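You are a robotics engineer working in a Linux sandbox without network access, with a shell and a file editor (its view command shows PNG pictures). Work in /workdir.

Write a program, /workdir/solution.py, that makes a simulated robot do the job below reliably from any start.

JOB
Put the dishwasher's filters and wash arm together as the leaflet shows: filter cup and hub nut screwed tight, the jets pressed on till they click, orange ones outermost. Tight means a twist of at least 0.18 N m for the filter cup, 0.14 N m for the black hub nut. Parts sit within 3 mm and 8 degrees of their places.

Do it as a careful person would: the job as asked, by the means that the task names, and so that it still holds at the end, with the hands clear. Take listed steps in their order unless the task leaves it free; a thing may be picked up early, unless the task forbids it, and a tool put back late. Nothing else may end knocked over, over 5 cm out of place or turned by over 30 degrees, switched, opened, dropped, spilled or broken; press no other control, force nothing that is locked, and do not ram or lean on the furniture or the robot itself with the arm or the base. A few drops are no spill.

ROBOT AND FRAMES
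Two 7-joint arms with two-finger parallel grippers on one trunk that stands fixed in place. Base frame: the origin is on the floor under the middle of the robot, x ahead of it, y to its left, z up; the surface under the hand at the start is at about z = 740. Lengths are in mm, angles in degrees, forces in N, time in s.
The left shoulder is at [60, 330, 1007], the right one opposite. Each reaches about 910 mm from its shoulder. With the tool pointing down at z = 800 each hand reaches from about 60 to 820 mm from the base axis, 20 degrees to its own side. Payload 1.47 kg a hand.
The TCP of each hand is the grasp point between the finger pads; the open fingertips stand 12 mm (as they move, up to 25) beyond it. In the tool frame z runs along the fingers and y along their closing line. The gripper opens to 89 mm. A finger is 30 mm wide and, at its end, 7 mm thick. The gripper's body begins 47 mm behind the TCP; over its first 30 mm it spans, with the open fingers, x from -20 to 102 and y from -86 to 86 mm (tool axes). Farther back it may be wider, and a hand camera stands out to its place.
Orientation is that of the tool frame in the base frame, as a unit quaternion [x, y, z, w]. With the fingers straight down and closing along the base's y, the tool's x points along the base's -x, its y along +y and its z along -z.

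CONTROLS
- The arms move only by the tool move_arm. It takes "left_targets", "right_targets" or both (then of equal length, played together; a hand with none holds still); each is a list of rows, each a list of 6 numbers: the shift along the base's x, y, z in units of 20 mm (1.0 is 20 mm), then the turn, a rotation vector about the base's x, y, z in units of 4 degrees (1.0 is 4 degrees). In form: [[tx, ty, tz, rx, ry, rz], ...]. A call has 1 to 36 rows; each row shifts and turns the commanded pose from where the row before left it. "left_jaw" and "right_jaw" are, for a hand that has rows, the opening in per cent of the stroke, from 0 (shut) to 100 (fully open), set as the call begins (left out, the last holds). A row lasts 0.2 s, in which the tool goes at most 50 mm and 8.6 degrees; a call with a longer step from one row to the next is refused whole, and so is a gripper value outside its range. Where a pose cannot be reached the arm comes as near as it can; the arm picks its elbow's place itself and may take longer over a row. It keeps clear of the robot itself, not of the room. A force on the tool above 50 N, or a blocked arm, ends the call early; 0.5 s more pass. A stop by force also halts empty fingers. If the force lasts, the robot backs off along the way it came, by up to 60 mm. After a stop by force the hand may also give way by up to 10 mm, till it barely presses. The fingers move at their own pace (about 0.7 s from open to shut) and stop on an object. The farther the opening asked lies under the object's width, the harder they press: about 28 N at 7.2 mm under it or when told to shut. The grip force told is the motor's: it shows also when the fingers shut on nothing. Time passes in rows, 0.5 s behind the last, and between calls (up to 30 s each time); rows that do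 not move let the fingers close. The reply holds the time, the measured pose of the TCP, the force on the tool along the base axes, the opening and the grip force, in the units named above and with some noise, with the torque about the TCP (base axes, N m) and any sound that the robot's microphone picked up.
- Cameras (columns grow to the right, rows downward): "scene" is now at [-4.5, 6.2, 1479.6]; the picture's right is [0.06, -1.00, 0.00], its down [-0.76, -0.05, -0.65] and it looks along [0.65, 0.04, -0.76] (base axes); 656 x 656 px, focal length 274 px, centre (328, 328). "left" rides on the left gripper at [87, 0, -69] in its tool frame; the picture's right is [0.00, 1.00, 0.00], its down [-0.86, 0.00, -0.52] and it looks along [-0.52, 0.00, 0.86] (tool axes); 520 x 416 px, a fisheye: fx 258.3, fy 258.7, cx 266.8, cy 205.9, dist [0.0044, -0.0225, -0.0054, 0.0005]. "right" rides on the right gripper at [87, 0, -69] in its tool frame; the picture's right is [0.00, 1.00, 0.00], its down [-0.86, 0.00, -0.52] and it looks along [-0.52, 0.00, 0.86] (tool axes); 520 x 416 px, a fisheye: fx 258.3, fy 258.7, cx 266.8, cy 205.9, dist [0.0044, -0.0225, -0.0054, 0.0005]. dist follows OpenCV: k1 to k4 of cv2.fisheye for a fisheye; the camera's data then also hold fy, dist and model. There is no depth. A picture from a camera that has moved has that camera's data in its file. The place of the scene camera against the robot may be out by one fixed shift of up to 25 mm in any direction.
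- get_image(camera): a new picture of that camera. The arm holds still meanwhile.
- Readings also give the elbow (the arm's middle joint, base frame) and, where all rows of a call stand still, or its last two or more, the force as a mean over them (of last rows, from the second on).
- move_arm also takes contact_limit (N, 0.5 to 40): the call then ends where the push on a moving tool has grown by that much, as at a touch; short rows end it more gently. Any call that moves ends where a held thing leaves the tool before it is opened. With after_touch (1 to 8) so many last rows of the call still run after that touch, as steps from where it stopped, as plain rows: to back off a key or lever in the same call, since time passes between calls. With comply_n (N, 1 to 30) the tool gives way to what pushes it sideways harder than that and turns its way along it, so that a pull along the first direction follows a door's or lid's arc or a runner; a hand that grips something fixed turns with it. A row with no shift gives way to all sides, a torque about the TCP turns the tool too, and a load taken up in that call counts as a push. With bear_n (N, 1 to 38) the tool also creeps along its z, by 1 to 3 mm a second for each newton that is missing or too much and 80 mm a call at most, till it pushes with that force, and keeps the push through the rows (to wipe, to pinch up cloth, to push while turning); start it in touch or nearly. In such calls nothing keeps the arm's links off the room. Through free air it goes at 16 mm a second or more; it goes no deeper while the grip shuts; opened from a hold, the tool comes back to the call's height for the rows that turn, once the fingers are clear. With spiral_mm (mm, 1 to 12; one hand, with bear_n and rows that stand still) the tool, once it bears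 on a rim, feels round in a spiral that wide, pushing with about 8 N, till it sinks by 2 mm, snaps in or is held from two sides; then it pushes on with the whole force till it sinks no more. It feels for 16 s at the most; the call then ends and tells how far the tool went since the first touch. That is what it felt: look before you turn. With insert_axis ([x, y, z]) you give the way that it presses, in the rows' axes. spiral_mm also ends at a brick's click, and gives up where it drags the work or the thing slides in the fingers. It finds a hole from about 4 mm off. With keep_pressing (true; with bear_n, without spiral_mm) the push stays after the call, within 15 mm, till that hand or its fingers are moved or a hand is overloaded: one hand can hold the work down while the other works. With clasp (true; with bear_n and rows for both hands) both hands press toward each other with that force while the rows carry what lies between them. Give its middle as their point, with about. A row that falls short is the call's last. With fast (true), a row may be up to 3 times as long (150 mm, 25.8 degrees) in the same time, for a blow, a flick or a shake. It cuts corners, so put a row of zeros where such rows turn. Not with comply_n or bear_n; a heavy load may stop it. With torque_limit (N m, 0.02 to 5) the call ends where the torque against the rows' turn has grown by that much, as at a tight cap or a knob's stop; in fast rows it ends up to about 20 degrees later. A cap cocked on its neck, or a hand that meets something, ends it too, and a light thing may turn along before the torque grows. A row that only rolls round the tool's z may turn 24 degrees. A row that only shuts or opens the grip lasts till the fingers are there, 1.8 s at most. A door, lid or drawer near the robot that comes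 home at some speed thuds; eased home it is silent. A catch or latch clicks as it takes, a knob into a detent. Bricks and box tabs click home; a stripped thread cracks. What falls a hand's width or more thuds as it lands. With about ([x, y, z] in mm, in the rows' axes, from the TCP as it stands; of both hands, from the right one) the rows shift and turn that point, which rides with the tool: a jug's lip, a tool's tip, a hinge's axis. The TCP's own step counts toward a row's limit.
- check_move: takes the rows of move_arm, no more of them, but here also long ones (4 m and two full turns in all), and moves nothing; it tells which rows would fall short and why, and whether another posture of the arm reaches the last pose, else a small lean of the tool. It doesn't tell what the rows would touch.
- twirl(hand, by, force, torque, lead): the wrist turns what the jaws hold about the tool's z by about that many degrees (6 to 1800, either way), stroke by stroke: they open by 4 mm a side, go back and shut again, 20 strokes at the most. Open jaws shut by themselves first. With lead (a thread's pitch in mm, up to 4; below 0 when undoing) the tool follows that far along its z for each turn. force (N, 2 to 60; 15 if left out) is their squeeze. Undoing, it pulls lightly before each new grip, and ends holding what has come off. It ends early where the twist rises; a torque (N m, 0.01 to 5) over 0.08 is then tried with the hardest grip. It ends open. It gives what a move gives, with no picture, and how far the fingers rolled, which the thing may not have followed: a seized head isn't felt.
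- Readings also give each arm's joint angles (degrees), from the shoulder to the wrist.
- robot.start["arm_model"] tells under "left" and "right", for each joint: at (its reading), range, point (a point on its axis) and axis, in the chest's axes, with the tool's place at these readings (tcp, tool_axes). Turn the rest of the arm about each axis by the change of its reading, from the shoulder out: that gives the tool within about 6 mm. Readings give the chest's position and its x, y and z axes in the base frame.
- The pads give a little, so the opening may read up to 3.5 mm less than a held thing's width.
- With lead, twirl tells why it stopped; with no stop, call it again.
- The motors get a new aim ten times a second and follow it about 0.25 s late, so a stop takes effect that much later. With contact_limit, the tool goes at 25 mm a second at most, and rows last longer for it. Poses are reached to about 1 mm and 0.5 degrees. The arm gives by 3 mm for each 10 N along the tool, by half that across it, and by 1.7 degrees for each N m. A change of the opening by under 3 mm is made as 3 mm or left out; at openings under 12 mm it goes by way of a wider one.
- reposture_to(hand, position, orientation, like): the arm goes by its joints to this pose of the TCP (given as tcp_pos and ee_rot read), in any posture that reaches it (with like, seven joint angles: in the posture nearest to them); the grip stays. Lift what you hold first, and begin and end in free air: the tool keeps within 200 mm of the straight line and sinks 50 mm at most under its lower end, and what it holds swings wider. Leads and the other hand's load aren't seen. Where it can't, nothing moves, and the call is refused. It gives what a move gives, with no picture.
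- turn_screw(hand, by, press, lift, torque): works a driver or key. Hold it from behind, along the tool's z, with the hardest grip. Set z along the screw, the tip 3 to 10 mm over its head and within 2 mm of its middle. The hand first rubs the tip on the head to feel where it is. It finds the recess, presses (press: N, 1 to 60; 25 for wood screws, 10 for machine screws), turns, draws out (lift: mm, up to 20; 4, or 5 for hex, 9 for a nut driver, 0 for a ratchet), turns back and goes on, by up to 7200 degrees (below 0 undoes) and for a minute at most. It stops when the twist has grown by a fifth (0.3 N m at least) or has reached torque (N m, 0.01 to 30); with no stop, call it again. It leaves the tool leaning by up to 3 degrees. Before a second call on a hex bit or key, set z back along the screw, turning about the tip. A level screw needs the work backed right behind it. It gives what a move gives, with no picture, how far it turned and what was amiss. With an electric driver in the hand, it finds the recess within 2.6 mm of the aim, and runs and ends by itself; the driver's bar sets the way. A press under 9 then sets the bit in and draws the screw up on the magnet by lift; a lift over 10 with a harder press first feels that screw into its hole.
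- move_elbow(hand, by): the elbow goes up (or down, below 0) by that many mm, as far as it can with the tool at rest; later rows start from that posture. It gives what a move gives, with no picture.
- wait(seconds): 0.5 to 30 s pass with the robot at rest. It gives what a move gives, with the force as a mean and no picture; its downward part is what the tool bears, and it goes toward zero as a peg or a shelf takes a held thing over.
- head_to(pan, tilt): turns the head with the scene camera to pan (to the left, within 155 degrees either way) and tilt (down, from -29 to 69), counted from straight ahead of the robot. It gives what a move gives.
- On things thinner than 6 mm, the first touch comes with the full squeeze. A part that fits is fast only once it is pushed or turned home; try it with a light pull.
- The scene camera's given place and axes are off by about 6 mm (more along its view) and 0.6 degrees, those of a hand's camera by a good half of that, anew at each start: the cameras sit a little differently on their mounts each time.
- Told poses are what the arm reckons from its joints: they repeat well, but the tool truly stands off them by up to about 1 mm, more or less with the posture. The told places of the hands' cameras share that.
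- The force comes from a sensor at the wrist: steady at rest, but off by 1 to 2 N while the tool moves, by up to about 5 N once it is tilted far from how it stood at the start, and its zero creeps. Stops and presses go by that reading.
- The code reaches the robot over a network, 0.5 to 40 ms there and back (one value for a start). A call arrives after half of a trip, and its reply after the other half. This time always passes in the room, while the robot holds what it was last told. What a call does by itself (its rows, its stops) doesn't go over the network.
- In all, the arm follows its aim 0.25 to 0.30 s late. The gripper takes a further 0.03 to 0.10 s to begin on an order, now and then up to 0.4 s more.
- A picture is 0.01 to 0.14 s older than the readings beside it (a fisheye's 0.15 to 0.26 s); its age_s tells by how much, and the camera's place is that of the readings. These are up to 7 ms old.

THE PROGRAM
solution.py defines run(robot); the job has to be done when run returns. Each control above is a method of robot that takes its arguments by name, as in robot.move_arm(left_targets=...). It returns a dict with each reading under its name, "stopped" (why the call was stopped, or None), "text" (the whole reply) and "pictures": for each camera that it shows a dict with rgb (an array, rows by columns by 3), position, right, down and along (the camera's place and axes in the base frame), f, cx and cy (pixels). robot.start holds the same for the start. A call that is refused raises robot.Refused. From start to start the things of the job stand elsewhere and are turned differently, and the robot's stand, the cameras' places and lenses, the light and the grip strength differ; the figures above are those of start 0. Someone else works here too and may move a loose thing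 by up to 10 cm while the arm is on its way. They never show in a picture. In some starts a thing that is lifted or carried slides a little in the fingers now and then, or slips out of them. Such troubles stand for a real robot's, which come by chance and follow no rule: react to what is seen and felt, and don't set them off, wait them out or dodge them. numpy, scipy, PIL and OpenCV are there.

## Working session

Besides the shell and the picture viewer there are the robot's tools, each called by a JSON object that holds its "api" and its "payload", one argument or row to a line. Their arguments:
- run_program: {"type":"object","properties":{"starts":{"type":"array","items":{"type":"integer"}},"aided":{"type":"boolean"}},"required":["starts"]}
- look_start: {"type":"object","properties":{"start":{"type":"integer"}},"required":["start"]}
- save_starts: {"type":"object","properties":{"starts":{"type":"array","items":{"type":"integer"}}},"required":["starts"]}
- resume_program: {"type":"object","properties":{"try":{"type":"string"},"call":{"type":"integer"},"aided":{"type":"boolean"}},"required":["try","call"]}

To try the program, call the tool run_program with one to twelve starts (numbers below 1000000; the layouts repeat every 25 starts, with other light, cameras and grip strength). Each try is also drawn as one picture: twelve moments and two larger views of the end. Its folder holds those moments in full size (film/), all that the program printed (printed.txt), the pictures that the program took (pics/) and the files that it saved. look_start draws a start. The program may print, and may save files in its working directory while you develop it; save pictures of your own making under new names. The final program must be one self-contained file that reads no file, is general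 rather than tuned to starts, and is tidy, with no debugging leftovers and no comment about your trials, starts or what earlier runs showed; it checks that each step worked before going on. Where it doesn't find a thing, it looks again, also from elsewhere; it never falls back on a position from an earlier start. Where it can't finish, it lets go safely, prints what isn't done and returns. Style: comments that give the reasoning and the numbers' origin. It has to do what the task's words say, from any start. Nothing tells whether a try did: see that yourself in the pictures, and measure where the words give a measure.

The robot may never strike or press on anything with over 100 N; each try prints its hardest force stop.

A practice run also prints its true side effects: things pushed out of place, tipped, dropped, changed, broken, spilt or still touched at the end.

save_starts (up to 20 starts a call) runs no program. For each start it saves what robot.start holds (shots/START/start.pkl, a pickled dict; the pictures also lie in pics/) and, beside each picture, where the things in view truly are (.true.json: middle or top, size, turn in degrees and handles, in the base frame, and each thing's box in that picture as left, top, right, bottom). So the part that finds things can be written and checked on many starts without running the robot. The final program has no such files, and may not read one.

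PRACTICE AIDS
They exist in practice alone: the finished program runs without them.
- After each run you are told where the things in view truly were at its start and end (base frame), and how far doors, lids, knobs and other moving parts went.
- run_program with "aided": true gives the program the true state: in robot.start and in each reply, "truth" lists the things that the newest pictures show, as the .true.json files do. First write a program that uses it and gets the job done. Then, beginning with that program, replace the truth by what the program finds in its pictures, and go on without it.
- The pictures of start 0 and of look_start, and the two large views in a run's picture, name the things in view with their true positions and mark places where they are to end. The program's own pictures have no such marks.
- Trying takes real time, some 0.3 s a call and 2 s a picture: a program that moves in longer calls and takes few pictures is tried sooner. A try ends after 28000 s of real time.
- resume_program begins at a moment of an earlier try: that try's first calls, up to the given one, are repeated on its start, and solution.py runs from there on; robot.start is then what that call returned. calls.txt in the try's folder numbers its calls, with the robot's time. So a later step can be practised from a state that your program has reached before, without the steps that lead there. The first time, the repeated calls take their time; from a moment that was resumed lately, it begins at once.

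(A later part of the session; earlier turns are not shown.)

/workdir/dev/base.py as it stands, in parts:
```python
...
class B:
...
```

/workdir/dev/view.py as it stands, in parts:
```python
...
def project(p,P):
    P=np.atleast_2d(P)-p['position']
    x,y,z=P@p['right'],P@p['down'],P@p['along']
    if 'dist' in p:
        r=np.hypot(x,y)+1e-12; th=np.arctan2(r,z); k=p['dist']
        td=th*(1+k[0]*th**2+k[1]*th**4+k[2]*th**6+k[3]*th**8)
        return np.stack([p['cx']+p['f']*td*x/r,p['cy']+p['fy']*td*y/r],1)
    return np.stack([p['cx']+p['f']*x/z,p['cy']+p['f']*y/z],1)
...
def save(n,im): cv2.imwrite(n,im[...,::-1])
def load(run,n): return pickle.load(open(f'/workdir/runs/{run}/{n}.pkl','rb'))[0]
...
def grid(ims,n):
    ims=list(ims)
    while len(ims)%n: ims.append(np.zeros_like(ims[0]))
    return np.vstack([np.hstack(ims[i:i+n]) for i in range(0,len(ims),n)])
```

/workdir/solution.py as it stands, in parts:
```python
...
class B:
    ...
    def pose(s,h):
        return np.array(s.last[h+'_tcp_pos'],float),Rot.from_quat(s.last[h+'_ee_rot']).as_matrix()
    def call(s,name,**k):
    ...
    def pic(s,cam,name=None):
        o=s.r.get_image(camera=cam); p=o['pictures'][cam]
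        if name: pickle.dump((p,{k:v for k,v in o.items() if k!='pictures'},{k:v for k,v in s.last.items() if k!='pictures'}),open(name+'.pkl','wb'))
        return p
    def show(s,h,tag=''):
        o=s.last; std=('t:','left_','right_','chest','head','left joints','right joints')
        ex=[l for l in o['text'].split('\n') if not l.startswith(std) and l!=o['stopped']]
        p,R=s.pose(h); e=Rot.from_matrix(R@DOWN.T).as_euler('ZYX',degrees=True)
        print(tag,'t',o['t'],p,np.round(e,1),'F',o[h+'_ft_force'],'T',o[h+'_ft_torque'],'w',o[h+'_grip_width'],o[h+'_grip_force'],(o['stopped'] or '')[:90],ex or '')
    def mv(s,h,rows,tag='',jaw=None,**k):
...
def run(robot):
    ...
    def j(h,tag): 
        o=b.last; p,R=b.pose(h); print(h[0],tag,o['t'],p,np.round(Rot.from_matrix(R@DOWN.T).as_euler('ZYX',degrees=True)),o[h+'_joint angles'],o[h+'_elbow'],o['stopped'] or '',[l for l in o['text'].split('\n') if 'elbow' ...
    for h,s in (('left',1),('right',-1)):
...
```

```bash
cd /workdir; df -h . | tail -1; du -sh runs; ls runs/015_start8/pics | head -5; cat runs/015_start8/pics/$(ls runs/015_start8/pics | grep json | head -1); mkdir -p src; cat > src/a_geom.py <<'E'
"""Put the dishwasher's wash arm unit together in the leaflet's order.

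Lengths are in mm, angles in degrees, forces in N; a pose is a 4x4 matrix.
"""
import itertools
import math

import cv2
import numpy as np
from numpy.linalg import inv, norm
from scipy import ndimage
from scipy.spatial.transform import Rotation

TABLE = 740.0  # height of the table top, as the task gives it


class Trouble(Exception):
    """A step did not go as planned; the text says what was seen or felt."""


# ---------------------------------------------------------------- geometry

def pose(x=0.0, y=0.0, z=0.0, yaw=0.0, pitch=0.0):
    """A frame at (x, y, z), turned about z and then about its own y."""
    c, s = math.cos(math.radians(yaw)), math.sin(math.radians(yaw))
    cp, sp = math.cos(math.radians(pitch)), math.sin(math.radians(pitch))
    return np.array([[c * cp, -s, c * sp, x], [s * cp, c, s * sp, y],
                     [-sp, 0, cp, z], [0, 0, 0, 1.0]])


def tool(x, y, z, yaw=0.0, lean=0.0):
    """Fingers down, leaning toward the bearing `yaw`, the camera behind them."""
    return pose(x, y, z, yaw, 180 - lean)


def nudge(six):
    """The pose made of a shift and a rotation vector."""
    T = np.eye(4)
    T[:3, :3] = cv2.Rodrigues(np.radians(np.array(six[3:], float)))[0]
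    T[:3, 3] = six[:3]
    return T


def step_between(A, B):
    """Shift and rotation vector, in base axes, that lead from pose A to pose B."""
    turn = Rotation.from_matrix(B[:3, :3] @ A[:3, :3].T).as_rotvec(degrees=True)
    return np.r_[B[:3, 3] - A[:3, 3], turn]


def apply(T, points):
    return np.asarray(points, float) @ T[:3, :3].T + T[:3, 3]


def raised(T, dz):
    return pose(z=dz) @ T


def yaw_of(T):
    """Read from the y axis, which stays level when a tool leans."""
    return math.degrees(math.atan2(-T[0, 1], T[1, 1]))


def tilt_of(T):
    return math.degrees(math.acos(np.clip(T[2, 2], -1, 1)))


def wrap(angle, period=360):
    return (angle + period / 2) % period - period / 2


def apart(A, B):
    """Level distance between two poses."""
    return norm(A[:2, 3] - B[:2, 3])

E
cat > dev/b0.py <<'E'

class Arm:
    """The joints of one arm, from the model that the robot gives at the start."""

    def __init__(self, model, chest, side):
        self.side = side
        self.at = np.array(model["at"])
        self.limits = np.array(model["range"])
        self.points = np.array(model["point"]) + chest
        self.axes = np.array(model["axis"]) / norm(model["axis"], axis=1)[:, None]
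        self.tcp = np.eye(4)
        self.tcp[:3, :3] = Rotation.from_matrix(np.transpose(model["tool_axes"])).as_matrix()
        self.tcp[:3, 3] = np.add(model["tcp"], chest)
        self.shoulder = self.points[0]

    def forward(self, joints):
        """The tool's pose, and how it changes with each joint (per radian)."""
        T, points, axes = np.eye(4), [], []
        for point, axis, turn in zip(self.points, self.axes, joints - self.at):
            points.append(apply(T, point))
            axes.append(T[:3, :3] @ axis)
            link = nudge([0, 0, 0, *(axis * turn)])
            link[:3, 3] = point - link[:3, :3] @ point
            T = T @ link
        T = T @ self.tcp
        return T, np.c_[np.cross(axes, T[:3, 3] - points), axes].T

    def bearing(self, x, y):
        return math.degrees(math.atan2(y - self.shoulder[1], x - self.shoulder[0]))

    def solve(self, T):
        bearing = self.bearing(*T[:2, 3])
        roll = self.side * (yaw_of(T) - bearing) - 180
        joints = np.array([-self.side * bearing, 10, 0, 100, 0, 70, roll])
        free = [0, 1, 3, 4, 5, 6]
        for _ in range(14):
            now, change = self.forward(joints)
            miss = step_between(now, T)
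            if norm(miss) < 0.3:
                joints[6] = wrap(joints[6])
                inside = (joints > self.limits[:, 0] + 8) & (joints < self.limits[:, 1] - 8)
                return joints if inside.all() and joints[3] > 36 else None
            turn = np.degrees(np.linalg.solve(change[:, free], np.r_[miss[:3], np.radians(miss[3:])]))
            joints[free] += turn * min(1, 30 / abs(turn).max())
        return None
E
cat src/a_geom.py dev/b0.py > /tmp/k.py; cat >> /tmp/k.py <<'E'
import pickle,time
np.set_printoptions(suppress=True,precision=1,linewidth=200)
st=pickle.load(open('/workdir/shots/7/start.pkl','rb'))
for h,s in (('left',1),('right',-1)):
    a=Arm(st['arm_model'][h],np.array(st['chest position']),s)
    print(a.forward(np.array([138.7,-38.4,-125.7,91.3,-33.0,67.7,-159.9]))[0][:3,3])
    t=time.time()
    for d in (240,300,480,600,680,700,710,715,720,725): print(d,[a.solve(tool(60+d,330*s,z,20*s)) for z in (765,880)])
    for d in (750,780,800,820): print(d,[a.solve(tool(60+d,330*s,765,20*s,l)) for l in (12,24)])
    print(time.time()-t)
E
python /tmp/k.py
```

```text
/dev/vda        252G  1.7G   80G   3% /
242M	runs
342_right.json
342_right.png
346_right.json
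346_right.png
348_right.json
{"position": [380.1, -130.1, 969.4], "right": [0.6028, 0.798, 0.0027], "down": [0.6817, -0.5167, 0.5179], "along": [0.4146, -0.3104, -0.8555], "f": 258.3, "cx": 266.8, "cy": 205.9, "fy": 258.7, "dist": [0.0044, -0.0225, -0.0054, 0.0005], "model": "fisheye", "age_s": 0.21}[649.1 330.2 900.6]
240 [None, array([   0. ,  -43.2,    0. ,  167.6,   -0. ,   55.6, -160. ])]
300 [array([   0. ,   -4.7,    0. ,  163.6,   -0. ,   21.1, -160. ]), array([   0. ,  -26.9,    0. ,  157.7,   -0. ,   49.2, -160. ])]
480 [array([   0. ,   21.5,    0. ,  126.3,   -0. ,   32.2, -160. ]), array([   0. ,    8.1,    0. ,  122.3,   -0. ,   49.6, -160. ])]
600 [array([   0. ,   39.6,    0. ,   95.4,   -0. ,   45. , -160. ]), array([   0. ,   29.6,    0. ,   91.2,   -0. ,   59.2, -160. ])]
680 [array([   0. ,   56.1,    0. ,   65.8,    0. ,   58.1, -160. ]), array([   0. ,   48.6,    0. ,   59.8,    0. ,   71.6, -160. ])]
700 [array([   0. ,   62.2,    0. ,   54.7,    0. ,   63.2, -160. ]), array([   0. ,   56.4,    0. ,   46.2,    0. ,   77.5, -160. ])]
710 [array([   0. ,   66.1,    0. ,   47.4,    0. ,   66.5, -160. ]), None]
715 [array([   0. ,   68.5,    0. ,   43. ,    0. ,   68.5, -160. ]), None]
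720 [array([   0. ,   72. ,    0. ,   36.6,    0. ,   71.4, -160. ]), None]
725 [None, None]
750 [array([   1.1,   65.3,    0. ,   52.2,   -5.5,   51.4, -155.9]), array([   1.3,   56.8,    0. ,   72.6,  -17.6,   29.1, -144.9])]
780 [None, array([   1.5,   64.6,    0. ,   58.3,  -14.9,   35.5, -148. ])]
800 [None, array([   1.8,   72.4,    0. ,   43.9,  -13. ,   42. , -150.2])]
820 [None, None]
0.04465198516845703
[ 649.3 -330.3  900.7]
240 [None, array([  -0. ,  -43.2,    0. ,  167.6,   -0. ,   55.6, -160. ])]
300 [array([  -0. ,   -4.7,    0. ,  163.6,   -0. ,   21.1, -160. ]), array([  -0. ,  -26.9,    0. ,  157.7,   -0. ,   49.2, -160. ])]
480 [array([   0. ,   21.4,    0. ,  126.4,   -0. ,   32.2, -160. ]), array([   0. ,    8. ,    0. ,  122.4,   -0. ,   49.6, -160. ])]
600 [array([   0. ,   39.6,    0. ,   95.5,   -0. ,   45. , -160. ]), array([   0. ,   29.6,    0. ,   91.3,   -0. ,   59.2, -160. ])]
680 [array([   0. ,   56. ,    0. ,   65.9,   -0. ,   58.1, -160. ]), array([   0. ,   48.6,    0. ,   59.9,   -0. ,   71.6, -160. ])]
700 [array([   0. ,   62.1,    0. ,   54.8,   -0. ,   63.1, -160. ]), array([   0. ,   56.3,    0. ,   46.3,   -0. ,   77.4, -160. ])]
710 [array([   0. ,   66. ,    0. ,   47.6,   -0. ,   66.4, -160. ]), None]
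715 [array([   0. ,   68.5,    0. ,   43.1,   -0. ,   68.4, -160. ]), None]
720 [array([   0. ,   71.9,    0. ,   36.9,   -0. ,   71.3, -160. ]), None]
725 [None, None]
750 [array([   1.1,   65.3,    0. ,   52.3,   -5.5,   51.3, -155.9]), array([   1.2,   56.8,    0. ,   72.7,  -17.6,   29.1, -144.9])]
780 [None, array([   1.5,   64.6,    0. ,   58.4,  -14.9,   35.5, -147.9])]
800 [None, array([   1.8,   72.3,    0. ,   44. ,  -13. ,   42. , -150.2])]
820 [None, None]
0.04234123229980469
```

```bash
cd /workdir; cat src/a_geom.py dev/b0.py > solution.py; cat >> solution.py <<'E'
import pickle
def run(robot):
    st=robot.start; views=[]; last=[st]; truth={}
    arms={h:Arm(st['arm_model'][h],np.array(st['chest position']),s) for h,s in (('left',1),('right',-1))}
    def go(h,x,y,z,rel,lean=0):
        a=arms[h]; T=tool(x,y,z,a.bearing(x,y)+a.side*rel,lean); q=a.solve(T)
        if q is None: print('no ik',h,x,y,z,rel); return False
        try: o=robot.reposture_to(hand=h,position=T[:3,3].tolist(),orientation=Rotation.from_matrix(T[:3,:3]).as_quat().tolist(),like=q.tolist())
        except robot.Refused as e: print('refused',h,x,y,z,rel,e); return False
        last[0]=o
        if o['stopped'] or abs(q-o[h+'_joint angles']).max()>4: print(h,x,y,z,rel,o['stopped'],np.round(q),o[h+'_joint angles'])
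        return True
    def look(h,tag):
        o=robot.wait(seconds=.5); r=robot.get_image(camera=h)
        T=np.eye(4); T[:3,3]=o[h+'_tcp_pos']; T[:3,:3]=Rotation.from_quat(o[h+'_ee_rot']).as_matrix()
        for t in r['truth']: truth[t['name'],tuple(t['centre'])]=t
        views.append(dict(hand=h,tag=tag,T=T,pic=r['pictures'][h],truth=r['truth'],width=o[h+'_grip_width']))
    park={'left':(270,480,1060,25),'right':(310,-370,1060,25)}
    for h in park: go(h,*park[h])
    for h,ys in (('left',(420,120)),('right',(-350,-90))):
        rels=[30,150,270]
        for x,y in ((400,ys[0]),(640,ys[0]),(640,ys[1]),(400,ys[1])):
            for rel in rels:
                if go(h,x,y,1030,rel): look(h,'survey')
            rels=rels[::-1]
        a=arms[h]
        big=[t for t in truth.values() if t['name'].split()[-1] in ('sump','screen','arm') and t['centre'][1]>-330]
        c=np.array(min(big,key=lambda t:norm(t['centre'][:2]-a.shoulder[:2])-150*('sump' in t['name']))['centre'][:2])
        d=c-a.shoulder[:2]; c=a.shoulder[:2]+d*min(1,640/norm(d)); c[0]=min(c[0],690)
        go(h,*c,1000,30)
        for z,rels in((950,(30,120,210,300)),(890,(330,240,150,60))):
            for rel in rels:
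                if go(h,*c,z,rel): look(h,'low')
        go(h,*c,1000,30); go(h,*park[h])
    r=robot.get_image(camera='scene')
    for t in r['truth']: truth[t['name'],tuple(t['centre'])]=t
    pickle.dump(dict(views=views,truth=list(truth.values()),scene=r['pictures']['scene'],start={k:v for k,v in st.items()}),open('data.pkl','wb'))
    print(len(views),len(truth),last[0]['t'])
E
```

```text
(no output)
```

{"api": "run_program", "payload": {
  "starts": [1],
  "aided": true
}}

```text
start 1: the program ran to its end; ended at 156 s after 129 calls; force stops 0; side effects: none; picture: runs/018_start1/film.png
truly, at the start (base frame, mm): dishwasher sump middle [656.0, 77.0, 796.0], turned 16.0 degrees; steel filter screen middle [568.0, 389.0, 750.0], turned 138.0 degrees; blue strainer middle [745.0, 298.0, 754.0], turned -147.0 degrees; green bearing ring middle [709.0, 397.0, 744.0], turned 89.0 degrees; white wash arm middle [704.0, -190.0, 751.0], turned -95.0 degrees; filter cup middle [673.0, 520.0, 760.0], turned -100.0 degrees; black hub nut middle [437.0, -195.0, 749.0], turned -50.0 degrees; yellow jet middle [432.0, 153.0, 747.0], turned 89.0 degrees; yellow jet middle [620.0, 223.0, 747.0], turned -97.0 degrees; orange jet middle [493.0, 242.0, 747.0], turned -74.0 degrees; orange jet middle [510.0, -43.0, 747.0], turned 88.0 degrees
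truly, at the end (base frame, mm): dishwasher sump middle [656.0, 77.0, 796.0], turned 16.0 degrees; steel filter screen middle [568.0, 389.0, 750.0], turned 138.0 degrees; blue strainer middle [745.0, 298.0, 754.0], turned -147.0 degrees; green bearing ring middle [709.0, 397.0, 744.0], turned 89.0 degrees; white wash arm middle [704.0, -190.0, 751.0], turned -95.0 degrees; filter cup middle [673.0, 520.0, 760.0], turned -100.0 degrees; black hub nut middle [437.0, -195.0, 749.0], turned -50.0 degrees; yellow jet middle [432.0, 153.0, 747.0], turned 89.0 degrees; yellow jet middle [620.0, 223.0, 747.0], turned -97.0 degrees; orange jet middle [493.0, 242.0, 747.0], turned -74.0 degrees; orange jet middle [510.0, -43.0, 747.0], turned 88.0 degrees
40 12 155.7
```

{"api": "run_program", "payload": {
  "starts": [0,2,3,4,5,6,7,8,9,10,11,12],
  "aided": true
}}

```text
start 0: the program ran to its end; ended at 158 s after 129 calls; force stops 0; side effects: none; picture: runs/019_start0/film.png
truly, at the start (base frame, mm): dishwasher sump middle [713.0, 226.0, 796.0], turned -43.0 degrees; steel filter screen middle [521.0, 57.0, 750.0], turned 90.0 degrees; blue strainer middle [523.0, 276.0, 754.0], turned -102.0 degrees; green bearing ring middle [718.0, 418.0, 744.0], turned 93.0 degrees; white wash arm middle [730.0, -116.0, 751.0], turned 75.0 degrees; filter cup middle [652.0, 430.0, 760.0], turned -138.0 degrees; black hub nut middle [715.0, -399.0, 749.0], turned 3.0 degrees; yellow jet middle [592.0, -76.0, 747.0], turned 127.0 degrees; yellow jet middle [633.0, 2.0, 747.0], turned -44.0 degrees; orange jet middle [593.0, -171.0, 747.0], turned -9.0 degrees; orange jet middle [615.0, -257.0, 747.0], turned 164.0 degrees
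truly, at the end (base frame, mm): dishwasher sump middle [713.0, 226.0, 796.0], turned -43.0 degrees; steel filter screen middle [521.0, 57.0, 750.0], turned 90.0 degrees; blue strainer middle [523.0, 276.0, 754.0], turned -102.0 degrees; green bearing ring middle [718.0, 418.0, 744.0], turned 93.0 degrees; white wash arm middle [730.0, -116.0, 751.0], turned 75.0 degrees; filter cup middle [652.0, 430.0, 760.0], turned -138.0 degrees; black hub nut middle [715.0, -399.0, 749.0], turned 3.0 degrees; yellow jet middle [592.0, -76.0, 747.0], turned 127.0 degrees; yellow jet middle [633.0, 2.0, 747.0], turned -44.0 degrees; orange jet middle [593.0, -171.0, 747.0], turned -9.0 degrees; orange jet middle [615.0, -257.0, 747.0], turned 164.0 degrees
right 400 -90 1030 270 None [ 35. -12.   0. 119.  -0.  73.  90.] [30.1, -12.0, 4.7, 119.2, 0.9, 72.9, 89.4]
40 12 157.7

start 2: the program ran to its end; ended at 159 s after 129 calls; force stops 0; side effects: none; picture: runs/019_start2/film.png
truly, at the start (base frame, mm): dishwasher sump middle [623.0, 63.0, 796.0], turned -1.0 degrees; steel filter screen middle [477.0, 232.0, 750.0], turned 34.0 degrees; blue strainer middle [610.0, 207.0, 754.0], turned 43.0 degrees; green bearing ring middle [704.0, 336.0, 744.0], turned 78.0 degrees; white wash arm middle [584.0, -304.0, 751.0], turned -34.0 degrees; filter cup middle [518.0, 457.0, 760.0], turned -3.0 degrees; black hub nut middle [356.0, -166.0, 749.0], turned 27.0 degrees; yellow jet middle [499.0, 66.0, 747.0], turned 171.0 degrees; yellow jet middle [663.0, -87.0, 747.0], turned -83.0 degrees; orange jet middle [553.0, -46.0, 747.0], turned 22.0 degrees; orange jet middle [458.0, -168.0, 747.0], turned 117.0 degrees
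truly, at the end (base frame, mm): dishwasher sump middle [623.0, 63.0, 796.0], turned -1.0 degrees; steel filter screen middle [477.0, 232.0, 750.0], turned 34.0 degrees; blue strainer middle [610.0, 207.0, 754.0], turned 43.0 degrees; green bearing ring middle [704.0, 336.0, 744.0], turned 78.0 degrees; white wash arm middle [584.0, -304.0, 751.0], turned -34.0 degrees; filter cup middle [518.0, 457.0, 760.0], turned -3.0 degrees; black hub nut middle [356.0, -166.0, 749.0], turned 27.0 degrees; yellow jet middle [499.0, 66.0, 747.0], turned 171.0 degrees; yellow jet middle [663.0, -87.0, 747.0], turned -83.0 degrees; orange jet middle [553.0, -46.0, 747.0], turned 22.0 degrees; orange jet middle [458.0, -168.0, 747.0], turned 117.0 degrees
left 477.0 232.0 950 120 None [ 13.  -7.   0. 127.   0.  59. -60.] [9.1, -6.6, 4.0, 127.1, 0.5, 59.6, -60.5]
left 477.0 232.0 950 300 None [ 13.  -7.   0. 127.   0.  59. 120.] [6.5, -6.9, 6.4, 127.4, 0.9, 59.2, 119.5]
left 477.0 232.0 890 330 None [ 13.  -2.   0. 133.   0.  49. 150.] [5.2, -1.9, 7.9, 132.5, 0.4, 49.5, 149.6]
left 477.0 232.0 890 240 None [ 13.  -2.   0. 133.   0.  49.  60.] [6.8, -2.0, 6.3, 132.6, 0.4, 49.4, 59.5]
left 477.0 232.0 890 150 None [ 13.  -2.   0. 133.   0.  49. -30.] [8.4, -2.0, 4.9, 132.6, 0.1, 49.5, -30.0]
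right 584.0 -304.0 950 300 None [  3.  11.   0. 106.  -0.  63. 120.] [7.0, 11.2, -4.4, 106.0, 0.8, 62.8, 119.5]
40 12 158.6

start 3: the program ran to its end; ended at 156 s after 129 calls; force stops 0; side effects: none; picture: runs/019_start3/film.png
truly, at the start (base frame, mm): dishwasher sump middle [713.0, -43.0, 796.0], turned -78.0 degrees; steel filter screen middle [595.0, 235.0, 750.0], turned 110.0 degrees; blue strainer middle [706.0, 478.0, 754.0], turned -127.0 degrees; green bearing ring middle [525.0, 118.0, 744.0], turned -4.0 degrees; white wash arm middle [849.0, -327.0, 751.0], turned -50.0 degrees; filter cup middle [586.0, 429.0, 760.0], turned -157.0 degrees; black hub nut middle [596.0, -157.0, 749.0], turned 170.0 degrees; yellow jet middle [551.0, -358.0, 747.0], turned 136.0 degrees; yellow jet middle [672.0, 115.0, 747.0], turned -54.0 degrees; orange jet middle [417.0, -62.0, 747.0], turned -123.0 degrees; orange jet middle [504.0, -223.0, 747.0], turned 56.0 degrees
truly, at the end (base frame, mm): dishwasher sump middle [713.0, -43.0, 796.0], turned -78.0 degrees; steel filter screen middle [595.0, 235.0, 750.0], turned 110.0 degrees; blue strainer middle [706.0, 478.0, 754.0], turned -127.0 degrees; green bearing ring middle [525.0, 118.0, 744.0], turned -4.0 degrees; white wash arm middle [849.0, -327.0, 751.0], turned -50.0 degrees; filter cup middle [586.0, 429.0, 760.0], turned -157.0 degrees; black hub nut middle [596.0, -157.0, 749.0], turned 170.0 degrees; yellow jet middle [551.0, -358.0, 747.0], turned 136.0 degrees; yellow jet middle [672.0, 115.0, 747.0], turned -54.0 degrees; orange jet middle [417.0, -62.0, 747.0], turned -123.0 degrees; orange jet middle [504.0, -223.0, 747.0], turned 56.0 degrees
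40 12 156.2

start 4: the program ran to its end; ended at 156 s after 129 calls; force stops 0; side effects: none; picture: runs/019_start4/film.png
truly, at the start (base frame, mm): dishwasher sump middle [580.0, 18.0, 796.0], turned 105.0 degrees; steel filter screen middle [721.0, 312.0, 750.0], turned 94.0 degrees; blue strainer middle [484.0, 431.0, 754.0], turned -26.0 degrees; green bearing ring middle [752.0, 101.0, 744.0], turned -91.0 degrees; white wash arm middle [820.0, -283.0, 751.0], turned 105.0 degrees; filter cup middle [694.0, 479.0, 760.0], turned 60.0 degrees; black hub nut middle [613.0, -245.0, 749.0], turned 134.0 degrees; yellow jet middle [621.0, 208.0, 747.0], turned 60.0 degrees; yellow jet middle [719.0, -209.0, 747.0], turned -32.0 degrees; orange jet middle [696.0, 137.0, 747.0], turned 77.0 degrees; orange jet middle [489.0, -153.0, 747.0], turned 98.0 degrees
truly, at the end (base frame, mm): dishwasher sump middle [580.0, 18.0, 796.0], turned 105.0 degrees; steel filter screen middle [721.0, 312.0, 750.0], turned 94.0 degrees; blue strainer middle [484.0, 431.0, 754.0], turned -26.0 degrees; green bearing ring middle [752.0, 101.0, 744.0], turned -91.0 degrees; white wash arm middle [820.0, -283.0, 751.0], turned 105.0 degrees; filter cup middle [694.0, 479.0, 760.0], turned 60.0 degrees; black hub nut middle [613.0, -245.0, 749.0], turned 134.0 degrees; yellow jet middle [621.0, 208.0, 747.0], turned 60.0 degrees; yellow jet middle [719.0, -209.0, 747.0], turned -32.0 degrees; orange jet middle [696.0, 137.0, 747.0], turned 77.0 degrees; orange jet middle [489.0, -153.0, 747.0], turned 98.0 degrees
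40 12 156.3

start 5: the program ran to its end; ended at 159 s after 129 calls; force stops 0; side effects: none; picture: runs/019_start5/film.png
truly, at the start (base frame, mm): dishwasher sump middle [413.0, 62.0, 796.0], turned 163.0 degrees; steel filter screen middle [717.0, 3.0, 750.0], turned -164.0 degrees; blue strainer middle [549.0, 225.0, 754.0], turned 180.0 degrees; green bearing ring middle [651.0, 278.0, 744.0], turned 177.0 degrees; white wash arm middle [745.0, -275.0, 751.0], turned -53.0 degrees; filter cup middle [756.0, 153.0, 760.0], turned -20.0 degrees; black hub nut middle [543.0, -129.0, 749.0], turned 31.0 degrees; yellow jet middle [629.0, -101.0, 747.0], turned -94.0 degrees; yellow jet middle [562.0, -37.0, 747.0], turned 89.0 degrees; orange jet middle [568.0, -361.0, 747.0], turned 17.0 degrees; orange jet middle [514.0, -300.0, 747.0], turned -5.0 degrees
truly, at the end (base frame, mm): dishwasher sump middle [413.0, 62.0, 796.0], turned 163.0 degrees; steel filter screen middle [717.0, 3.0, 750.0], turned -164.0 degrees; blue strainer middle [549.0, 225.0, 754.0], turned 180.0 degrees; green bearing ring middle [651.0, 278.0, 744.0], turned 177.0 degrees; white wash arm middle [745.0, -275.0, 751.0], turned -53.0 degrees; filter cup middle [756.0, 153.0, 760.0], turned -20.0 degrees; black hub nut middle [543.0, -129.0, 749.0], turned 31.0 degrees; yellow jet middle [629.0, -101.0, 747.0], turned -94.0 degrees; yellow jet middle [562.0, -37.0, 747.0], turned 89.0 degrees; orange jet middle [568.0, -361.0, 747.0], turned 17.0 degrees; orange jet middle [514.0, -300.0, 747.0], turned -5.0 degrees
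left 413.0 62.0 950 120 None [ 37.  -4.   0. 124.   0.  60. -60.] [31.3, -3.8, 5.9, 124.1, 0.4, 59.7, -60.2]
left 413.0 62.0 950 210 None [ 37.  -4.   0. 124.   0.  60.  30.] [27.7, -3.8, 9.3, 124.0, 0.8, 59.9, 29.3]
left 413.0 62.0 890 240 None [ 37.   1.   0. 130.   0.  50.  60.] [32.7, 0.8, 4.6, 129.5, -0.2, 49.9, 60.1]
left 413.0 62.0 890 150 None [ 37.   1.   0. 130.   0.  50. -30.] [31.2, 0.6, 6.1, 129.7, -0.3, 49.6, -29.6]
left 413.0 62.0 890 60 None [  37.    1.    0.  130.    0.   50. -120.] [29.8, 0.6, 7.4, 129.8, 0.1, 49.5, -119.9]
left 413.0 62.0 1000 30 None [  37.   -6.    0.  118.    0.   68. -150.] [29.9, -6.2, 6.8, 118.3, 1.1, 67.9, -151.1]
right 400 -90 1030 270 None [ 35. -12.   0. 119.  -0.  73.  90.] [30.2, -12.0, 4.5, 119.3, 1.1, 72.8, 89.3]
right 413.0 62.0 890 150 None [ 48.  16.   0. 110.  -0.  54. -30.] [43.8, 15.5, 4.5, 110.6, -1.5, 53.8, -29.1]
40 12 159.3

start 6: the program ran to its end; ended at 151 s after 129 calls; force stops 0; side effects: none; picture: runs/019_start6/film.png
truly, at the start (base frame, mm): dishwasher sump middle [561.0, -137.0, 796.0], turned -87.0 degrees; steel filter screen middle [752.0, 161.0, 750.0], turned -36.0 degrees; blue strainer middle [424.0, 252.0, 754.0], turned 2.0 degrees; green bearing ring middle [721.0, 301.0, 744.0], turned -4.0 degrees; white wash arm middle [776.0, -156.0, 751.0], turned -77.0 degrees; filter cup middle [591.0, 376.0, 760.0], turned 137.0 degrees; black hub nut middle [720.0, -337.0, 749.0], turned -153.0 degrees; yellow jet middle [536.0, 81.0, 747.0], turned 75.0 degrees; yellow jet middle [672.0, -255.0, 747.0], turned -44.0 degrees; orange jet middle [531.0, 40.0, 747.0], turned -3.0 degrees; orange jet middle [464.0, -169.0, 747.0], turned -178.0 degrees
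truly, at the end (base frame, mm): dishwasher sump middle [561.0, -137.0, 796.0], turned -87.0 degrees; steel filter screen middle [752.0, 161.0, 750.0], turned -36.0 degrees; blue strainer middle [424.0, 252.0, 754.0], turned 2.0 degrees; green bearing ring middle [721.0, 301.0, 744.0], turned -4.0 degrees; white wash arm middle [776.0, -156.0, 751.0], turned -77.0 degrees; filter cup middle [591.0, 376.0, 760.0], turned 137.0 degrees; black hub nut middle [720.0, -337.0, 749.0], turned -153.0 degrees; yellow jet middle [536.0, 81.0, 747.0], turned 75.0 degrees; yellow jet middle [672.0, -255.0, 747.0], turned -44.0 degrees; orange jet middle [531.0, 40.0, 747.0], turned -3.0 degrees; orange jet middle [464.0, -169.0, 747.0], turned -178.0 degrees
right 400 -90 1030 270 None [ 35. -12.   0. 119.   0.  73.  90.] [29.9, -12.4, 4.8, 119.6, 1.2, 72.6, 89.2]
right 561.0 -137.0 1000 30 None [  21.   12.    0.   97.    0.   71. -150.] [15.7, 11.8, 5.8, 96.9, -1.1, 71.3, -149.2]
40 12 151.3

start 7: the program ran to its end; ended at 154 s after 129 calls; force stops 0; side effects: none; picture: runs/019_start7/film.png
truly, at the start (base frame, mm): dishwasher sump middle [659.0, 1.0, 796.0], turned 4.0 degrees; steel filter screen middle [523.0, 218.0, 750.0], turned -151.0 degrees; blue strainer middle [426.0, 401.0, 754.0], turned 172.0 degrees; green bearing ring middle [674.0, 334.0, 744.0], turned 24.0 degrees; white wash arm middle [688.0, -319.0, 751.0], turned 109.0 degrees; filter cup middle [632.0, 426.0, 760.0], turned 17.0 degrees; black hub nut middle [480.0, -224.0, 749.0], turned 93.0 degrees; yellow jet middle [433.0, -35.0, 747.0], turned -113.0 degrees; yellow jet middle [430.0, -327.0, 747.0], turned 106.0 degrees; orange jet middle [483.0, -53.0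, 747.0], turned 1.0 degrees; orange jet middle [501.0, 79.0, 747.0], turned -90.0 degrees
truly, at the end (base frame, mm): dishwasher sump middle [659.0, 1.0, 796.0], turned 4.0 degrees; steel filter screen middle [523.0, 218.0, 750.0], turned -151.0 degrees; blue strainer middle [426.0, 401.0, 754.0], turned 172.0 degrees; green bearing ring middle [674.0, 334.0, 744.0], turned 24.0 degrees; white wash arm middle [688.0, -319.0, 751.0], turned 109.0 degrees; filter cup middle [632.0, 426.0, 760.0], turned 17.0 degrees; black hub nut middle [480.0, -224.0, 749.0], turned 93.0 degrees; yellow jet middle [433.0, -35.0, 747.0], turned -113.0 degrees; yellow jet middle [430.0, -327.0, 747.0], turned 106.0 degrees; orange jet middle [483.0, -53.0, 747.0], turned 1.0 degrees; orange jet middle [501.0, 79.0, 747.0], turned -90.0 degrees
left 523.0 218.0 1000 30 None [  14.    0.    0.  111.   -0.   69. -150.] [24.5, -0.1, -10.7, 111.6, -0.2, 68.3, -149.8]
left 523.0 218.0 950 30 None [  14.    2.    0.  117.   -0.   61. -150.] [24.1, 2.2, -10.6, 117.4, 0.3, 60.4, -150.3]
left 523.0 218.0 950 120 None [ 14.   2.   0. 117.  -0.  61. -60.] [24.3, 2.4, -10.8, 117.0, 0.4, 60.8, -60.2]
left 523.0 218.0 950 210 None [ 14.   2.   0. 117.  -0.  61.  30.] [24.6, 2.4, -11.3, 117.0, 0.8, 60.8, 29.2]
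left 523.0 218.0 950 300 None [ 14.   2.   0. 117.  -0.  61. 120.] [25.2, 2.4, -11.8, 117.0, 0.7, 60.8, 119.4]
left 523.0 218.0 890 240 None [ 14.   7.   0. 122.  -0.  51.  60.] [8.9, 6.6, 4.9, 122.3, -1.0, 51.1, 60.7]
left 523.0 218.0 890 60 None [  14.    7.    0.  122.   -0.   51. -120.] [7.1, 6.4, 6.7, 122.6, -1.1, 50.8, -119.1]
left 523.0 218.0 1000 30 None [  14.    0.    0.  111.   -0.   69. -150.] [5.8, 0.3, 7.7, 111.2, 0.1, 68.6, -150.0]
40 12 154.4

start 8: the program ran to its end; ended at 155 s after 129 calls; force stops 0; side effects: none; picture: runs/019_start8/film.png
truly, at the start (base frame, mm): dishwasher sump middle [469.0, -7.0, 796.0], turned 143.0 degrees; steel filter screen middle [489.0, 233.0, 750.0], turned -106.0 degrees; blue strainer middle [655.0, 44.0, 754.0], turned 30.0 degrees; green bearing ring middle [752.0, 309.0, 744.0], turned -174.0 degrees; white wash arm middle [633.0, -201.0, 751.0], turned -88.0 degrees; filter cup middle [576.0, 366.0, 760.0], turned 111.0 degrees; black hub nut middle [715.0, -183.0, 749.0], turned -39.0 degrees; yellow jet middle [550.0, -320.0, 747.0], turned 55.0 degrees; yellow jet middle [449.0, -183.0, 747.0], turned 86.0 degrees; orange jet middle [340.0, -204.0, 747.0], turned 9.0 degrees; orange jet middle [552.0, -160.0, 747.0], turned 130.0 degrees
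truly, at the end (base frame, mm): dishwasher sump middle [469.0, -7.0, 796.0], turned 143.0 degrees; steel filter screen middle [489.0, 233.0, 750.0], turned -106.0 degrees; blue strainer middle [655.0, 44.0, 754.0], turned 30.0 degrees; green bearing ring middle [752.0, 309.0, 744.0], turned -174.0 degrees; white wash arm middle [633.0, -201.0, 751.0], turned -88.0 degrees; filter cup middle [576.0, 366.0, 760.0], turned 111.0 degrees; black hub nut middle [715.0, -183.0, 749.0], turned -39.0 degrees; yellow jet middle [550.0, -320.0, 747.0], turned 55.0 degrees; yellow jet middle [449.0, -183.0, 747.0], turned 86.0 degrees; orange jet middle [340.0, -204.0, 747.0], turned 9.0 degrees; orange jet middle [552.0, -160.0, 747.0], turned 130.0 degrees
left 469.0 -7.0 950 30 None [  39.   12.    0.  105.   -0.   63. -150.] [35.4, 12.3, 4.3, 104.4, -0.8, 63.4, -149.6]
right 469.0 -7.0 1000 30 None [  38.    9.    0.  101.   -0.   70. -150.] [33.1, 8.8, 5.7, 100.8, -1.2, 70.4, -149.0]
40 12 155.3

start 9: the program ran to its end; ended at 157 s after 129 calls; force stops 0; side effects: none; picture: runs/019_start9/film.png
truly, at the start (base frame, mm): dishwasher sump middle [742.0, 103.0, 796.0], turned -31.0 degrees; steel filter screen middle [754.0, 354.0, 750.0], turned 157.0 degrees; blue strainer middle [479.0, 304.0, 754.0], turned 161.0 degrees; green bearing ring middle [567.0, 357.0, 744.0], turned 76.0 degrees; white wash arm middle [682.0, -202.0, 751.0], turned 80.0 degrees; filter cup middle [502.0, 160.0, 760.0], turned 77.0 degrees; black hub nut middle [568.0, 87.0, 749.0], turned 16.0 degrees; yellow jet middle [567.0, 34.0, 747.0], turned 50.0 degrees; yellow jet middle [588.0, -73.0, 747.0], turned -121.0 degrees; orange jet middle [778.0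, -166.0, 747.0], turned 32.0 degrees; orange jet middle [489.0, -98.0, 747.0], turned 177.0 degrees
truly, at the end (base frame, mm): dishwasher sump middle [742.0, 103.0, 796.0], turned -31.0 degrees; steel filter screen middle [754.0, 354.0, 750.0], turned 157.0 degrees; blue strainer middle [479.0, 304.0, 754.0], turned 161.0 degrees; green bearing ring middle [567.0, 357.0, 744.0], turned 76.0 degrees; white wash arm middle [682.0, -202.0, 751.0], turned 80.0 degrees; filter cup middle [502.0, 160.0, 760.0], turned 77.0 degrees; black hub nut middle [568.0, 87.0, 749.0], turned 16.0 degrees; yellow jet middle [567.0, 34.0, 747.0], turned 50.0 degrees; yellow jet middle [588.0, -73.0, 747.0], turned -121.0 degrees; orange jet middle [778.0, -166.0, 747.0], turned 32.0 degrees; orange jet middle [489.0, -98.0, 747.0], turned 177.0 degrees
40 12 156.7

start 10: the program ran to its end; ended at 159 s after 129 calls; force stops 0; side effects: none; picture: runs/019_start10/film.png
truly, at the start (base frame, mm): dishwasher sump middle [535.0, 136.0, 796.0], turned -165.0 degrees; steel filter screen middle [453.0, 320.0, 750.0], turned 150.0 degrees; blue strainer middle [706.0, 277.0, 754.0], turned -18.0 degrees; green bearing ring middle [615.0, 452.0, 744.0], turned 153.0 degrees; white wash arm middle [717.0, -195.0, 751.0], turned 91.0 degrees; filter cup middle [716.0, 146.0, 760.0], turned 115.0 degrees; black hub nut middle [421.0, 18.0, 749.0], turned 37.0 degrees; yellow jet middle [657.0, -114.0, 747.0], turned -71.0 degrees; yellow jet middle [638.0, -67.0, 747.0], turned 154.0 degrees; orange jet middle [573.0, -309.0, 747.0], turned 146.0 degrees; orange jet middle [441.0, -123.0, 747.0], turned -49.0 degrees
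truly, at the end (base frame, mm): dishwasher sump middle [535.0, 136.0, 796.0], turned -165.0 degrees; steel filter screen middle [453.0, 320.0, 750.0], turned 150.0 degrees; blue strainer middle [706.0, 277.0, 754.0], turned -18.0 degrees; green bearing ring middle [615.0, 452.0, 744.0], turned 153.0 degrees; white wash arm middle [717.0, -195.0, 751.0], turned 91.0 degrees; filter cup middle [716.0, 146.0, 760.0], turned 115.0 degrees; black hub nut middle [421.0, 18.0, 749.0], turned 37.0 degrees; yellow jet middle [657.0, -114.0, 747.0], turned -71.0 degrees; yellow jet middle [638.0, -67.0, 747.0], turned 154.0 degrees; orange jet middle [573.0, -309.0, 747.0], turned 146.0 degrees; orange jet middle [441.0, -123.0, 747.0], turned -49.0 degrees
left 535.0 136.0 1000 30 None [  22.    7.    0.  103.    0.   70. -150.] [26.8, 7.0, -4.9, 103.1, 0.7, 69.9, -150.5]
left 535.0 136.0 950 30 None [  22.    9.    0.  109.    0.   62. -150.] [26.4, 9.1, -4.5, 108.8, 0.9, 62.1, -150.6]
left 535.0 136.0 1000 30 None [  22.    7.    0.  103.    0.   70. -150.] [16.9, 7.1, 5.7, 102.9, -1.0, 69.8, -149.4]
right 516.8029125723294 118.15145707999471 1000 30 None [  44.   36.    0.   61.    0.   83. -150.] [41.6, 35.9, 4.8, 61.5, -2.9, 82.6, -148.8]
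40 12 158.8

start 11: the program ran to its end; ended at 159 s after 129 calls; force stops 0; side effects: none; picture: runs/019_start11/film.png
truly, at the start (base frame, mm): dishwasher sump middle [685.0, 61.0, 796.0], turned 34.0 degrees; steel filter screen middle [630.0, 327.0, 750.0], turned 84.0 degrees; blue strainer middle [808.0, 424.0, 754.0], turned -3.0 degrees; green bearing ring middle [527.0, 390.0, 744.0], turned 27.0 degrees; white wash arm middle [694.0, -341.0, 751.0], turned -107.0 degrees; filter cup middle [765.0, 222.0, 760.0], turned 50.0 degrees; black hub nut middle [498.0, -79.0, 749.0], turned -151.0 degrees; yellow jet middle [452.0, 85.0, 747.0], turned 135.0 degrees; yellow jet middle [537.0, 129.0, 747.0], turned 178.0 degrees; orange jet middle [523.0, 74.0, 747.0], turned 1.0 degrees; orange jet middle [578.0, -257.0, 747.0], turned -73.0 degrees
truly, at the end (base frame, mm): dishwasher sump middle [685.0, 61.0, 796.0], turned 34.0 degrees; steel filter screen middle [630.0, 327.0, 750.0], turned 84.0 degrees; blue strainer middle [808.0, 424.0, 754.0], turned -3.0 degrees; green bearing ring middle [527.0, 390.0, 744.0], turned 27.0 degrees; white wash arm middle [694.0, -341.0, 751.0], turned -107.0 degrees; filter cup middle [765.0, 222.0, 760.0], turned 50.0 degrees; black hub nut middle [498.0, -79.0, 749.0], turned -151.0 degrees; yellow jet middle [452.0, 85.0, 747.0], turned 135.0 degrees; yellow jet middle [537.0, 129.0, 747.0], turned 178.0 degrees; orange jet middle [523.0, 74.0, 747.0], turned 1.0 degrees; orange jet middle [578.0, -257.0, 747.0], turned -73.0 degrees
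right 400 -90 1030 270 None [ 35. -12.   0. 119.   0.  73.  90.] [31.1, -12.1, 3.8, 119.2, 0.8, 72.9, 89.4]
40 12 159.2

start 12: the program ran to its end; ended at 155 s after 129 calls; force stops 0; side effects: none; picture: runs/019_start12/film.png
truly, at the start (base frame, mm): dishwasher sump middle [441.0, 73.0, 796.0], turned 49.0 degrees; steel filter screen middle [390.0, 340.0, 750.0], turned -165.0 degrees; blue strainer middle [594.0, 200.0, 754.0], turned -107.0 degrees; green bearing ring middle [709.0, 162.0, 744.0], turned 128.0 degrees; white wash arm middle [665.0, -324.0, 751.0], turned 74.0 degrees; filter cup middle [569.0, 451.0, 760.0], turned 89.0 degrees; black hub nut middle [666.0, -57.0, 749.0], turned 106.0 degrees; yellow jet middle [618.0, 111.0, 747.0], turned -42.0 degrees; yellow jet middle [699.0, 0.0, 747.0], turned -159.0 degrees; orange jet middle [553.0, -145.0, 747.0], turned 5.0 degrees; orange jet middle [482.0, -108.0, 747.0], turned -85.0 degrees
truly, at the end (base frame, mm): dishwasher sump middle [441.0, 73.0, 796.0], turned 49.0 degrees; steel filter screen middle [390.0, 340.0, 750.0], turned -165.0 degrees; blue strainer middle [594.0, 200.0, 754.0], turned -107.0 degrees; green bearing ring middle [709.0, 162.0, 744.0], turned 128.0 degrees; white wash arm middle [665.0, -324.0, 751.0], turned 74.0 degrees; filter cup middle [569.0, 451.0, 760.0], turned 89.0 degrees; black hub nut middle [666.0, -57.0, 749.0], turned 106.0 degrees; yellow jet middle [618.0, 111.0, 747.0], turned -42.0 degrees; yellow jet middle [699.0, 0.0, 747.0], turned -159.0 degrees; orange jet middle [553.0, -145.0, 747.0], turned 5.0 degrees; orange jet middle [482.0, -108.0, 747.0], turned -85.0 degrees
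left 441.0 73.0 950 300 None [ 34.  -1.   0. 121.   0.  60. 120.] [28.6, -0.9, 5.3, 120.8, 0.2, 60.0, 119.8]
left 441.0 73.0 890 330 None [ 34.   4.   0. 126.   0.  50. 150.] [28.7, 3.7, 5.4, 126.1, -0.4, 50.4, 150.5]
left 441.0 73.0 890 240 None [ 34.   4.   0. 126.   0.  50.  60.] [25.5, 3.6, 8.7, 126.1, -0.8, 50.3, 60.7]
left 441.0 73.0 890 150 None [ 34.   4.   0. 126.   0.  50. -30.] [22.2, 3.6, 11.9, 126.2, -1.0, 50.1, -29.3]
left 441.0 73.0 1000 30 None [  34.   -3.    0.  115.    0.   68. -150.] [30.0, -3.1, 3.8, 114.9, 0.4, 68.2, -150.2]
right 441.0 73.0 1000 30 None [  47.   15.    0.   92.    0.   73. -150.] [42.7, 15.5, 4.6, 91.9, -1.2, 72.6, -149.1]
40 12 155.1
```

```bash
cd /workdir; cat > dev/data.py <<'E'
import pickle,glob,numpy as np
def load(s):
    return pickle.load(open(glob.glob(f'/workdir/runs/01[89]_start{s}/data.pkl')[0],'rb'))
E
cat > /tmp/t.py <<'E'
import sys; sys.path.insert(0,'dev')
from view import *
import data
d=data.load(10)
ims=[v['pic']['rgb'] for v in d['views']]
save('/tmp/a.png',grid([ims[i] for i in (0,1,2,3,4,5,6,7,8,13,17,26)],3))
np.set_printoptions(precision=2,suppress=True,linewidth=200)
def lab(rgb): 
    L=np.log(rgb.astype('f')+4); return np.stack([L[...,0]-L[...,1],L[...,2]-L[...,1],L.mean(-1)],-1)
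pts={'sump':[(-10,35,40),(-10,-35,40)],'screen':[(-10,30,2),(-10,-30,2),(30,40,2)],'cup':[(20,0,40),(-20,0,40),(0,20,40)],'strainer':[(0,12,16),(0,-12,16)],'ring':[(11,0,8.7),(-11,0,8.7),(0,11,8.7)],'arm':[(90,0,14),(-90,0,14)],'nut':[(0,0,18.5)],'yellow':[(5,0,15),(-5,0,15)],'orange':[(6,0,15),(-6,0,15)]}
from scipy.spatial.transform import Rotation as Rot
for s in range(13):
    d=data.load(s); out={k:[] for k in pts}; refs=[]
    for v in d['views']:
        if v['tag']!='survey': continue
        p=v['pic']; L=lab(cv2.GaussianBlur(p['rgb'],(0,0),.7))
        g=np.stack(np.meshgrid(np.arange(280,760,10),np.arange(-450,560,10),[740]),-1).reshape(-1,3); u=project(p,g).astype(int)
        ok=(u[:,0]>60)&(u[:,0]<460)&(u[:,1]>20)&(u[:,1]<235); ref=np.median(L[u[ok,1],u[ok,0]],0); refs.append(ref)
        for t in d['truth']:
            n=t['name'].split(); k=n[0] if n[-1]=='jet' else n[-1]
            if k not in pts: continue
            P=Rot.from_euler('z',t['yaw'],degrees=True).apply(pts[k])+[*t['centre'][:2],740]
            if np.linalg.norm(P[0,:2]-p['position'][:2])>260: continue
            for x,y in project(p,P).round().astype(int):
                if 60<x<460 and 20<y<235: out[k].append(L[y,x]-ref)
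    refs=np.array(refs)
    print(s,'ref',np.median(refs[:12],0),refs[:12].std(0),np.median(refs[12:],0),' '.join(f'{k[:3]}{np.median(o,0)}' for k,o in out.items() if o))
E
python /tmp/t.py
```

```text
0 ref [-0.07 -0.21  4.55] [0.01 0.01 0.08] [-0.09 -0.18  4.55] sum[ 0.14  0.13 -0.27] scr[0.17 0.04 0.09] cup[0.13 0.13 0.38] str[-0.33  0.64 -0.52] rin[-0.52 -0.26 -0.47] arm[0.15 0.08 0.47] nut[ 0.17  0.08 -0.9 ] yel[ 0.33 -0.92 -0.07] ora[ 0.85 -0.55 -0.33]
1 ref [-0.15 -0.14  4.52] [0.01 0.01 0.1 ] [-0.15 -0.16  4.53] sum[ 0.13  0.15 -0.22] scr[0.16 0.08 0.11] cup[0.13 0.13 0.09] str[-0.38  0.69 -0.48] rin[-0.28 -0.14 -0.33] arm[0.16 0.08 0.54] nut[ 0.16  0.11 -0.81] yel[ 0.31 -0.69 -0.28] ora[ 0.83 -0.46 -0.25]
2 ref [-0.1  -0.18  4.64] [0.   0.01 0.08] [-0.19 -0.13  4.48] sum[ 0.12  0.16 -0.1 ] scr[0.16 0.06 0.12] cup[0.12 0.12 0.33] str[-0.3   0.63 -0.53] rin[-0.36 -0.25 -0.59] arm[0.16 0.08 0.52] nut[ 0.14  0.13 -0.67] yel[ 0.34 -0.91 -0.07] ora[ 0.86 -0.56 -0.24]
3 ref [-0.11 -0.22  4.67] [0.   0.01 0.05] [-0.07 -0.24  4.62] sum[ 0.13  0.15 -0.17] scr[0.17 0.07 0.17] cup[0.14 0.12 0.32] str[-0.31  0.68 -0.4 ] rin[-0.41 -0.23 -0.44] nut[ 0.15  0.09 -0.83] yel[ 0.31 -0.77 -0.11] ora[ 0.66 -0.24 -0.21]
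4 ref [-0.09 -0.2   4.45] [0.   0.01 0.06] [-0.06 -0.25  4.57] sum[ 0.12  0.15 -0.09] scr[0.18 0.03 0.06] cup[0.12 0.12 0.42] str[-0.25  0.63 -0.29] rin[-0.42 -0.24 -0.41] arm[0.16 0.06 0.52] nut[ 0.17  0.08 -0.82] yel[ 0.33 -0.86 -0.01] ora[ 0.84 -0.55 -0.26]
5 ref [-0.11 -0.19  4.76] [0.01 0.01 0.11] [-0.11 -0.16  4.57] sum[ 0.13  0.16 -0.12] scr[0.18 0.04 0.04] cup[0.15 0.07 0.28] str[-0.3   0.64 -0.53] rin[-0.47 -0.23 -0.47] arm[0.16 0.08 0.53] nut[ 0.16  0.09 -0.91] yel[ 0.32 -0.84 -0.02] ora[ 0.85 -0.5  -0.29]
6 ref [-0.17 -0.14  4.59] [0.   0.   0.08] [-0.17 -0.13  4.6 ] sum[ 0.13  0.16 -0.19] scr[ 0.17  0.03 -0.  ] cup[0.15 0.08 0.01] str[-0.31  0.63 -0.8 ] rin[-0.48 -0.28 -0.72] arm[0.16 0.09 0.54] nut[ 0.16  0.1  -0.88] yel[ 0.34 -0.89 -0.15] ora[ 0.81 -0.5  -0.32]
7 ref [-0.13 -0.16  4.48] [0.   0.   0.07] [-0.12 -0.18  4.41] sum[ 0.13  0.14 -0.16] scr[0.18 0.03 0.09] cup[0.13 0.12 0.35] str[-0.32  0.68 -0.33] rin[-0.54 -0.33 -0.77] arm[0.16 0.06 0.51] nut[ 0.17  0.09 -0.86] yel[ 0.33 -0.84  0.05] ora[ 0.82 -0.44 -0.25]
8 ref [-0.1  -0.19  4.61] [0.  0.  0.1] [-0.11 -0.21  4.51] sum[ 0.13  0.16 -0.07] scr[0.18 0.03 0.04] cup[0.15 0.1  0.19] str[-0.3   0.64 -0.56] rin[-0.39 -0.26 -0.54] arm[0.16 0.08 0.52] nut[ 0.16  0.07 -0.89] yel[ 0.33 -0.83  0.01] ora[ 0.81 -0.45 -0.16]
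9 ref [-0.09 -0.21  4.56] [0.01 0.01 0.1 ] [-0.13 -0.16  4.52] sum[ 0.14  0.1  -0.29] scr[ 0.19  0.01 -0.03] cup[0.14 0.09 0.25] str[-0.31  0.62 -0.48] rin[-0.46 -0.27 -0.61] arm[0.16 0.09 0.53] nut[ 0.16  0.13 -0.71] yel[ 0.33 -0.91  0.04] ora[ 0.87 -0.58 -0.27]
10 ref [-0.05 -0.19  4.43] [0.   0.01 0.06] [-0.16 -0.14  4.27] sum[ 0.15  0.12 -0.31] scr[0.17 0.06 0.15] cup[0.14 0.09 0.28] str[-0.34  0.67 -0.51] rin[-0.44 -0.22 -0.45] arm[0.17 0.07 0.53] nut[ 0.17  0.13 -0.75] yel[ 0.35 -0.92 -0.01] ora[ 0.85 -0.5  -0.22]
11 ref [-0.07 -0.23  4.61] [0.   0.01 0.07] [-0.08 -0.24  4.4 ] sum[ 0.13  0.13 -0.22] scr[0.17 0.04 0.02] cup[0.13 0.12 0.44] str[-0.33  0.68 -0.49] rin[-0.5  -0.23 -0.3 ] arm[0.15 0.08 0.53] nut[ 0.16  0.08 -0.77] yel[ 0.33 -0.91  0.01] ora[ 0.86 -0.59 -0.29]
12 ref [-0.13 -0.16  4.66] [0.   0.01 0.08] [-0.14 -0.16  4.6 ] sum[ 0.14  0.11 -0.36] scr[ 0.17  0.04 -0.02] cup[0.14 0.13 0.47] str[-0.33  0.66 -0.59] rin[-0.5  -0.27 -0.64] arm[0.16 0.07 0.48] nut[ 0.15  0.11 -0.89] yel[ 0.32 -0.85 -0.06] ora[ 0.8  -0.49 -0.29]
```

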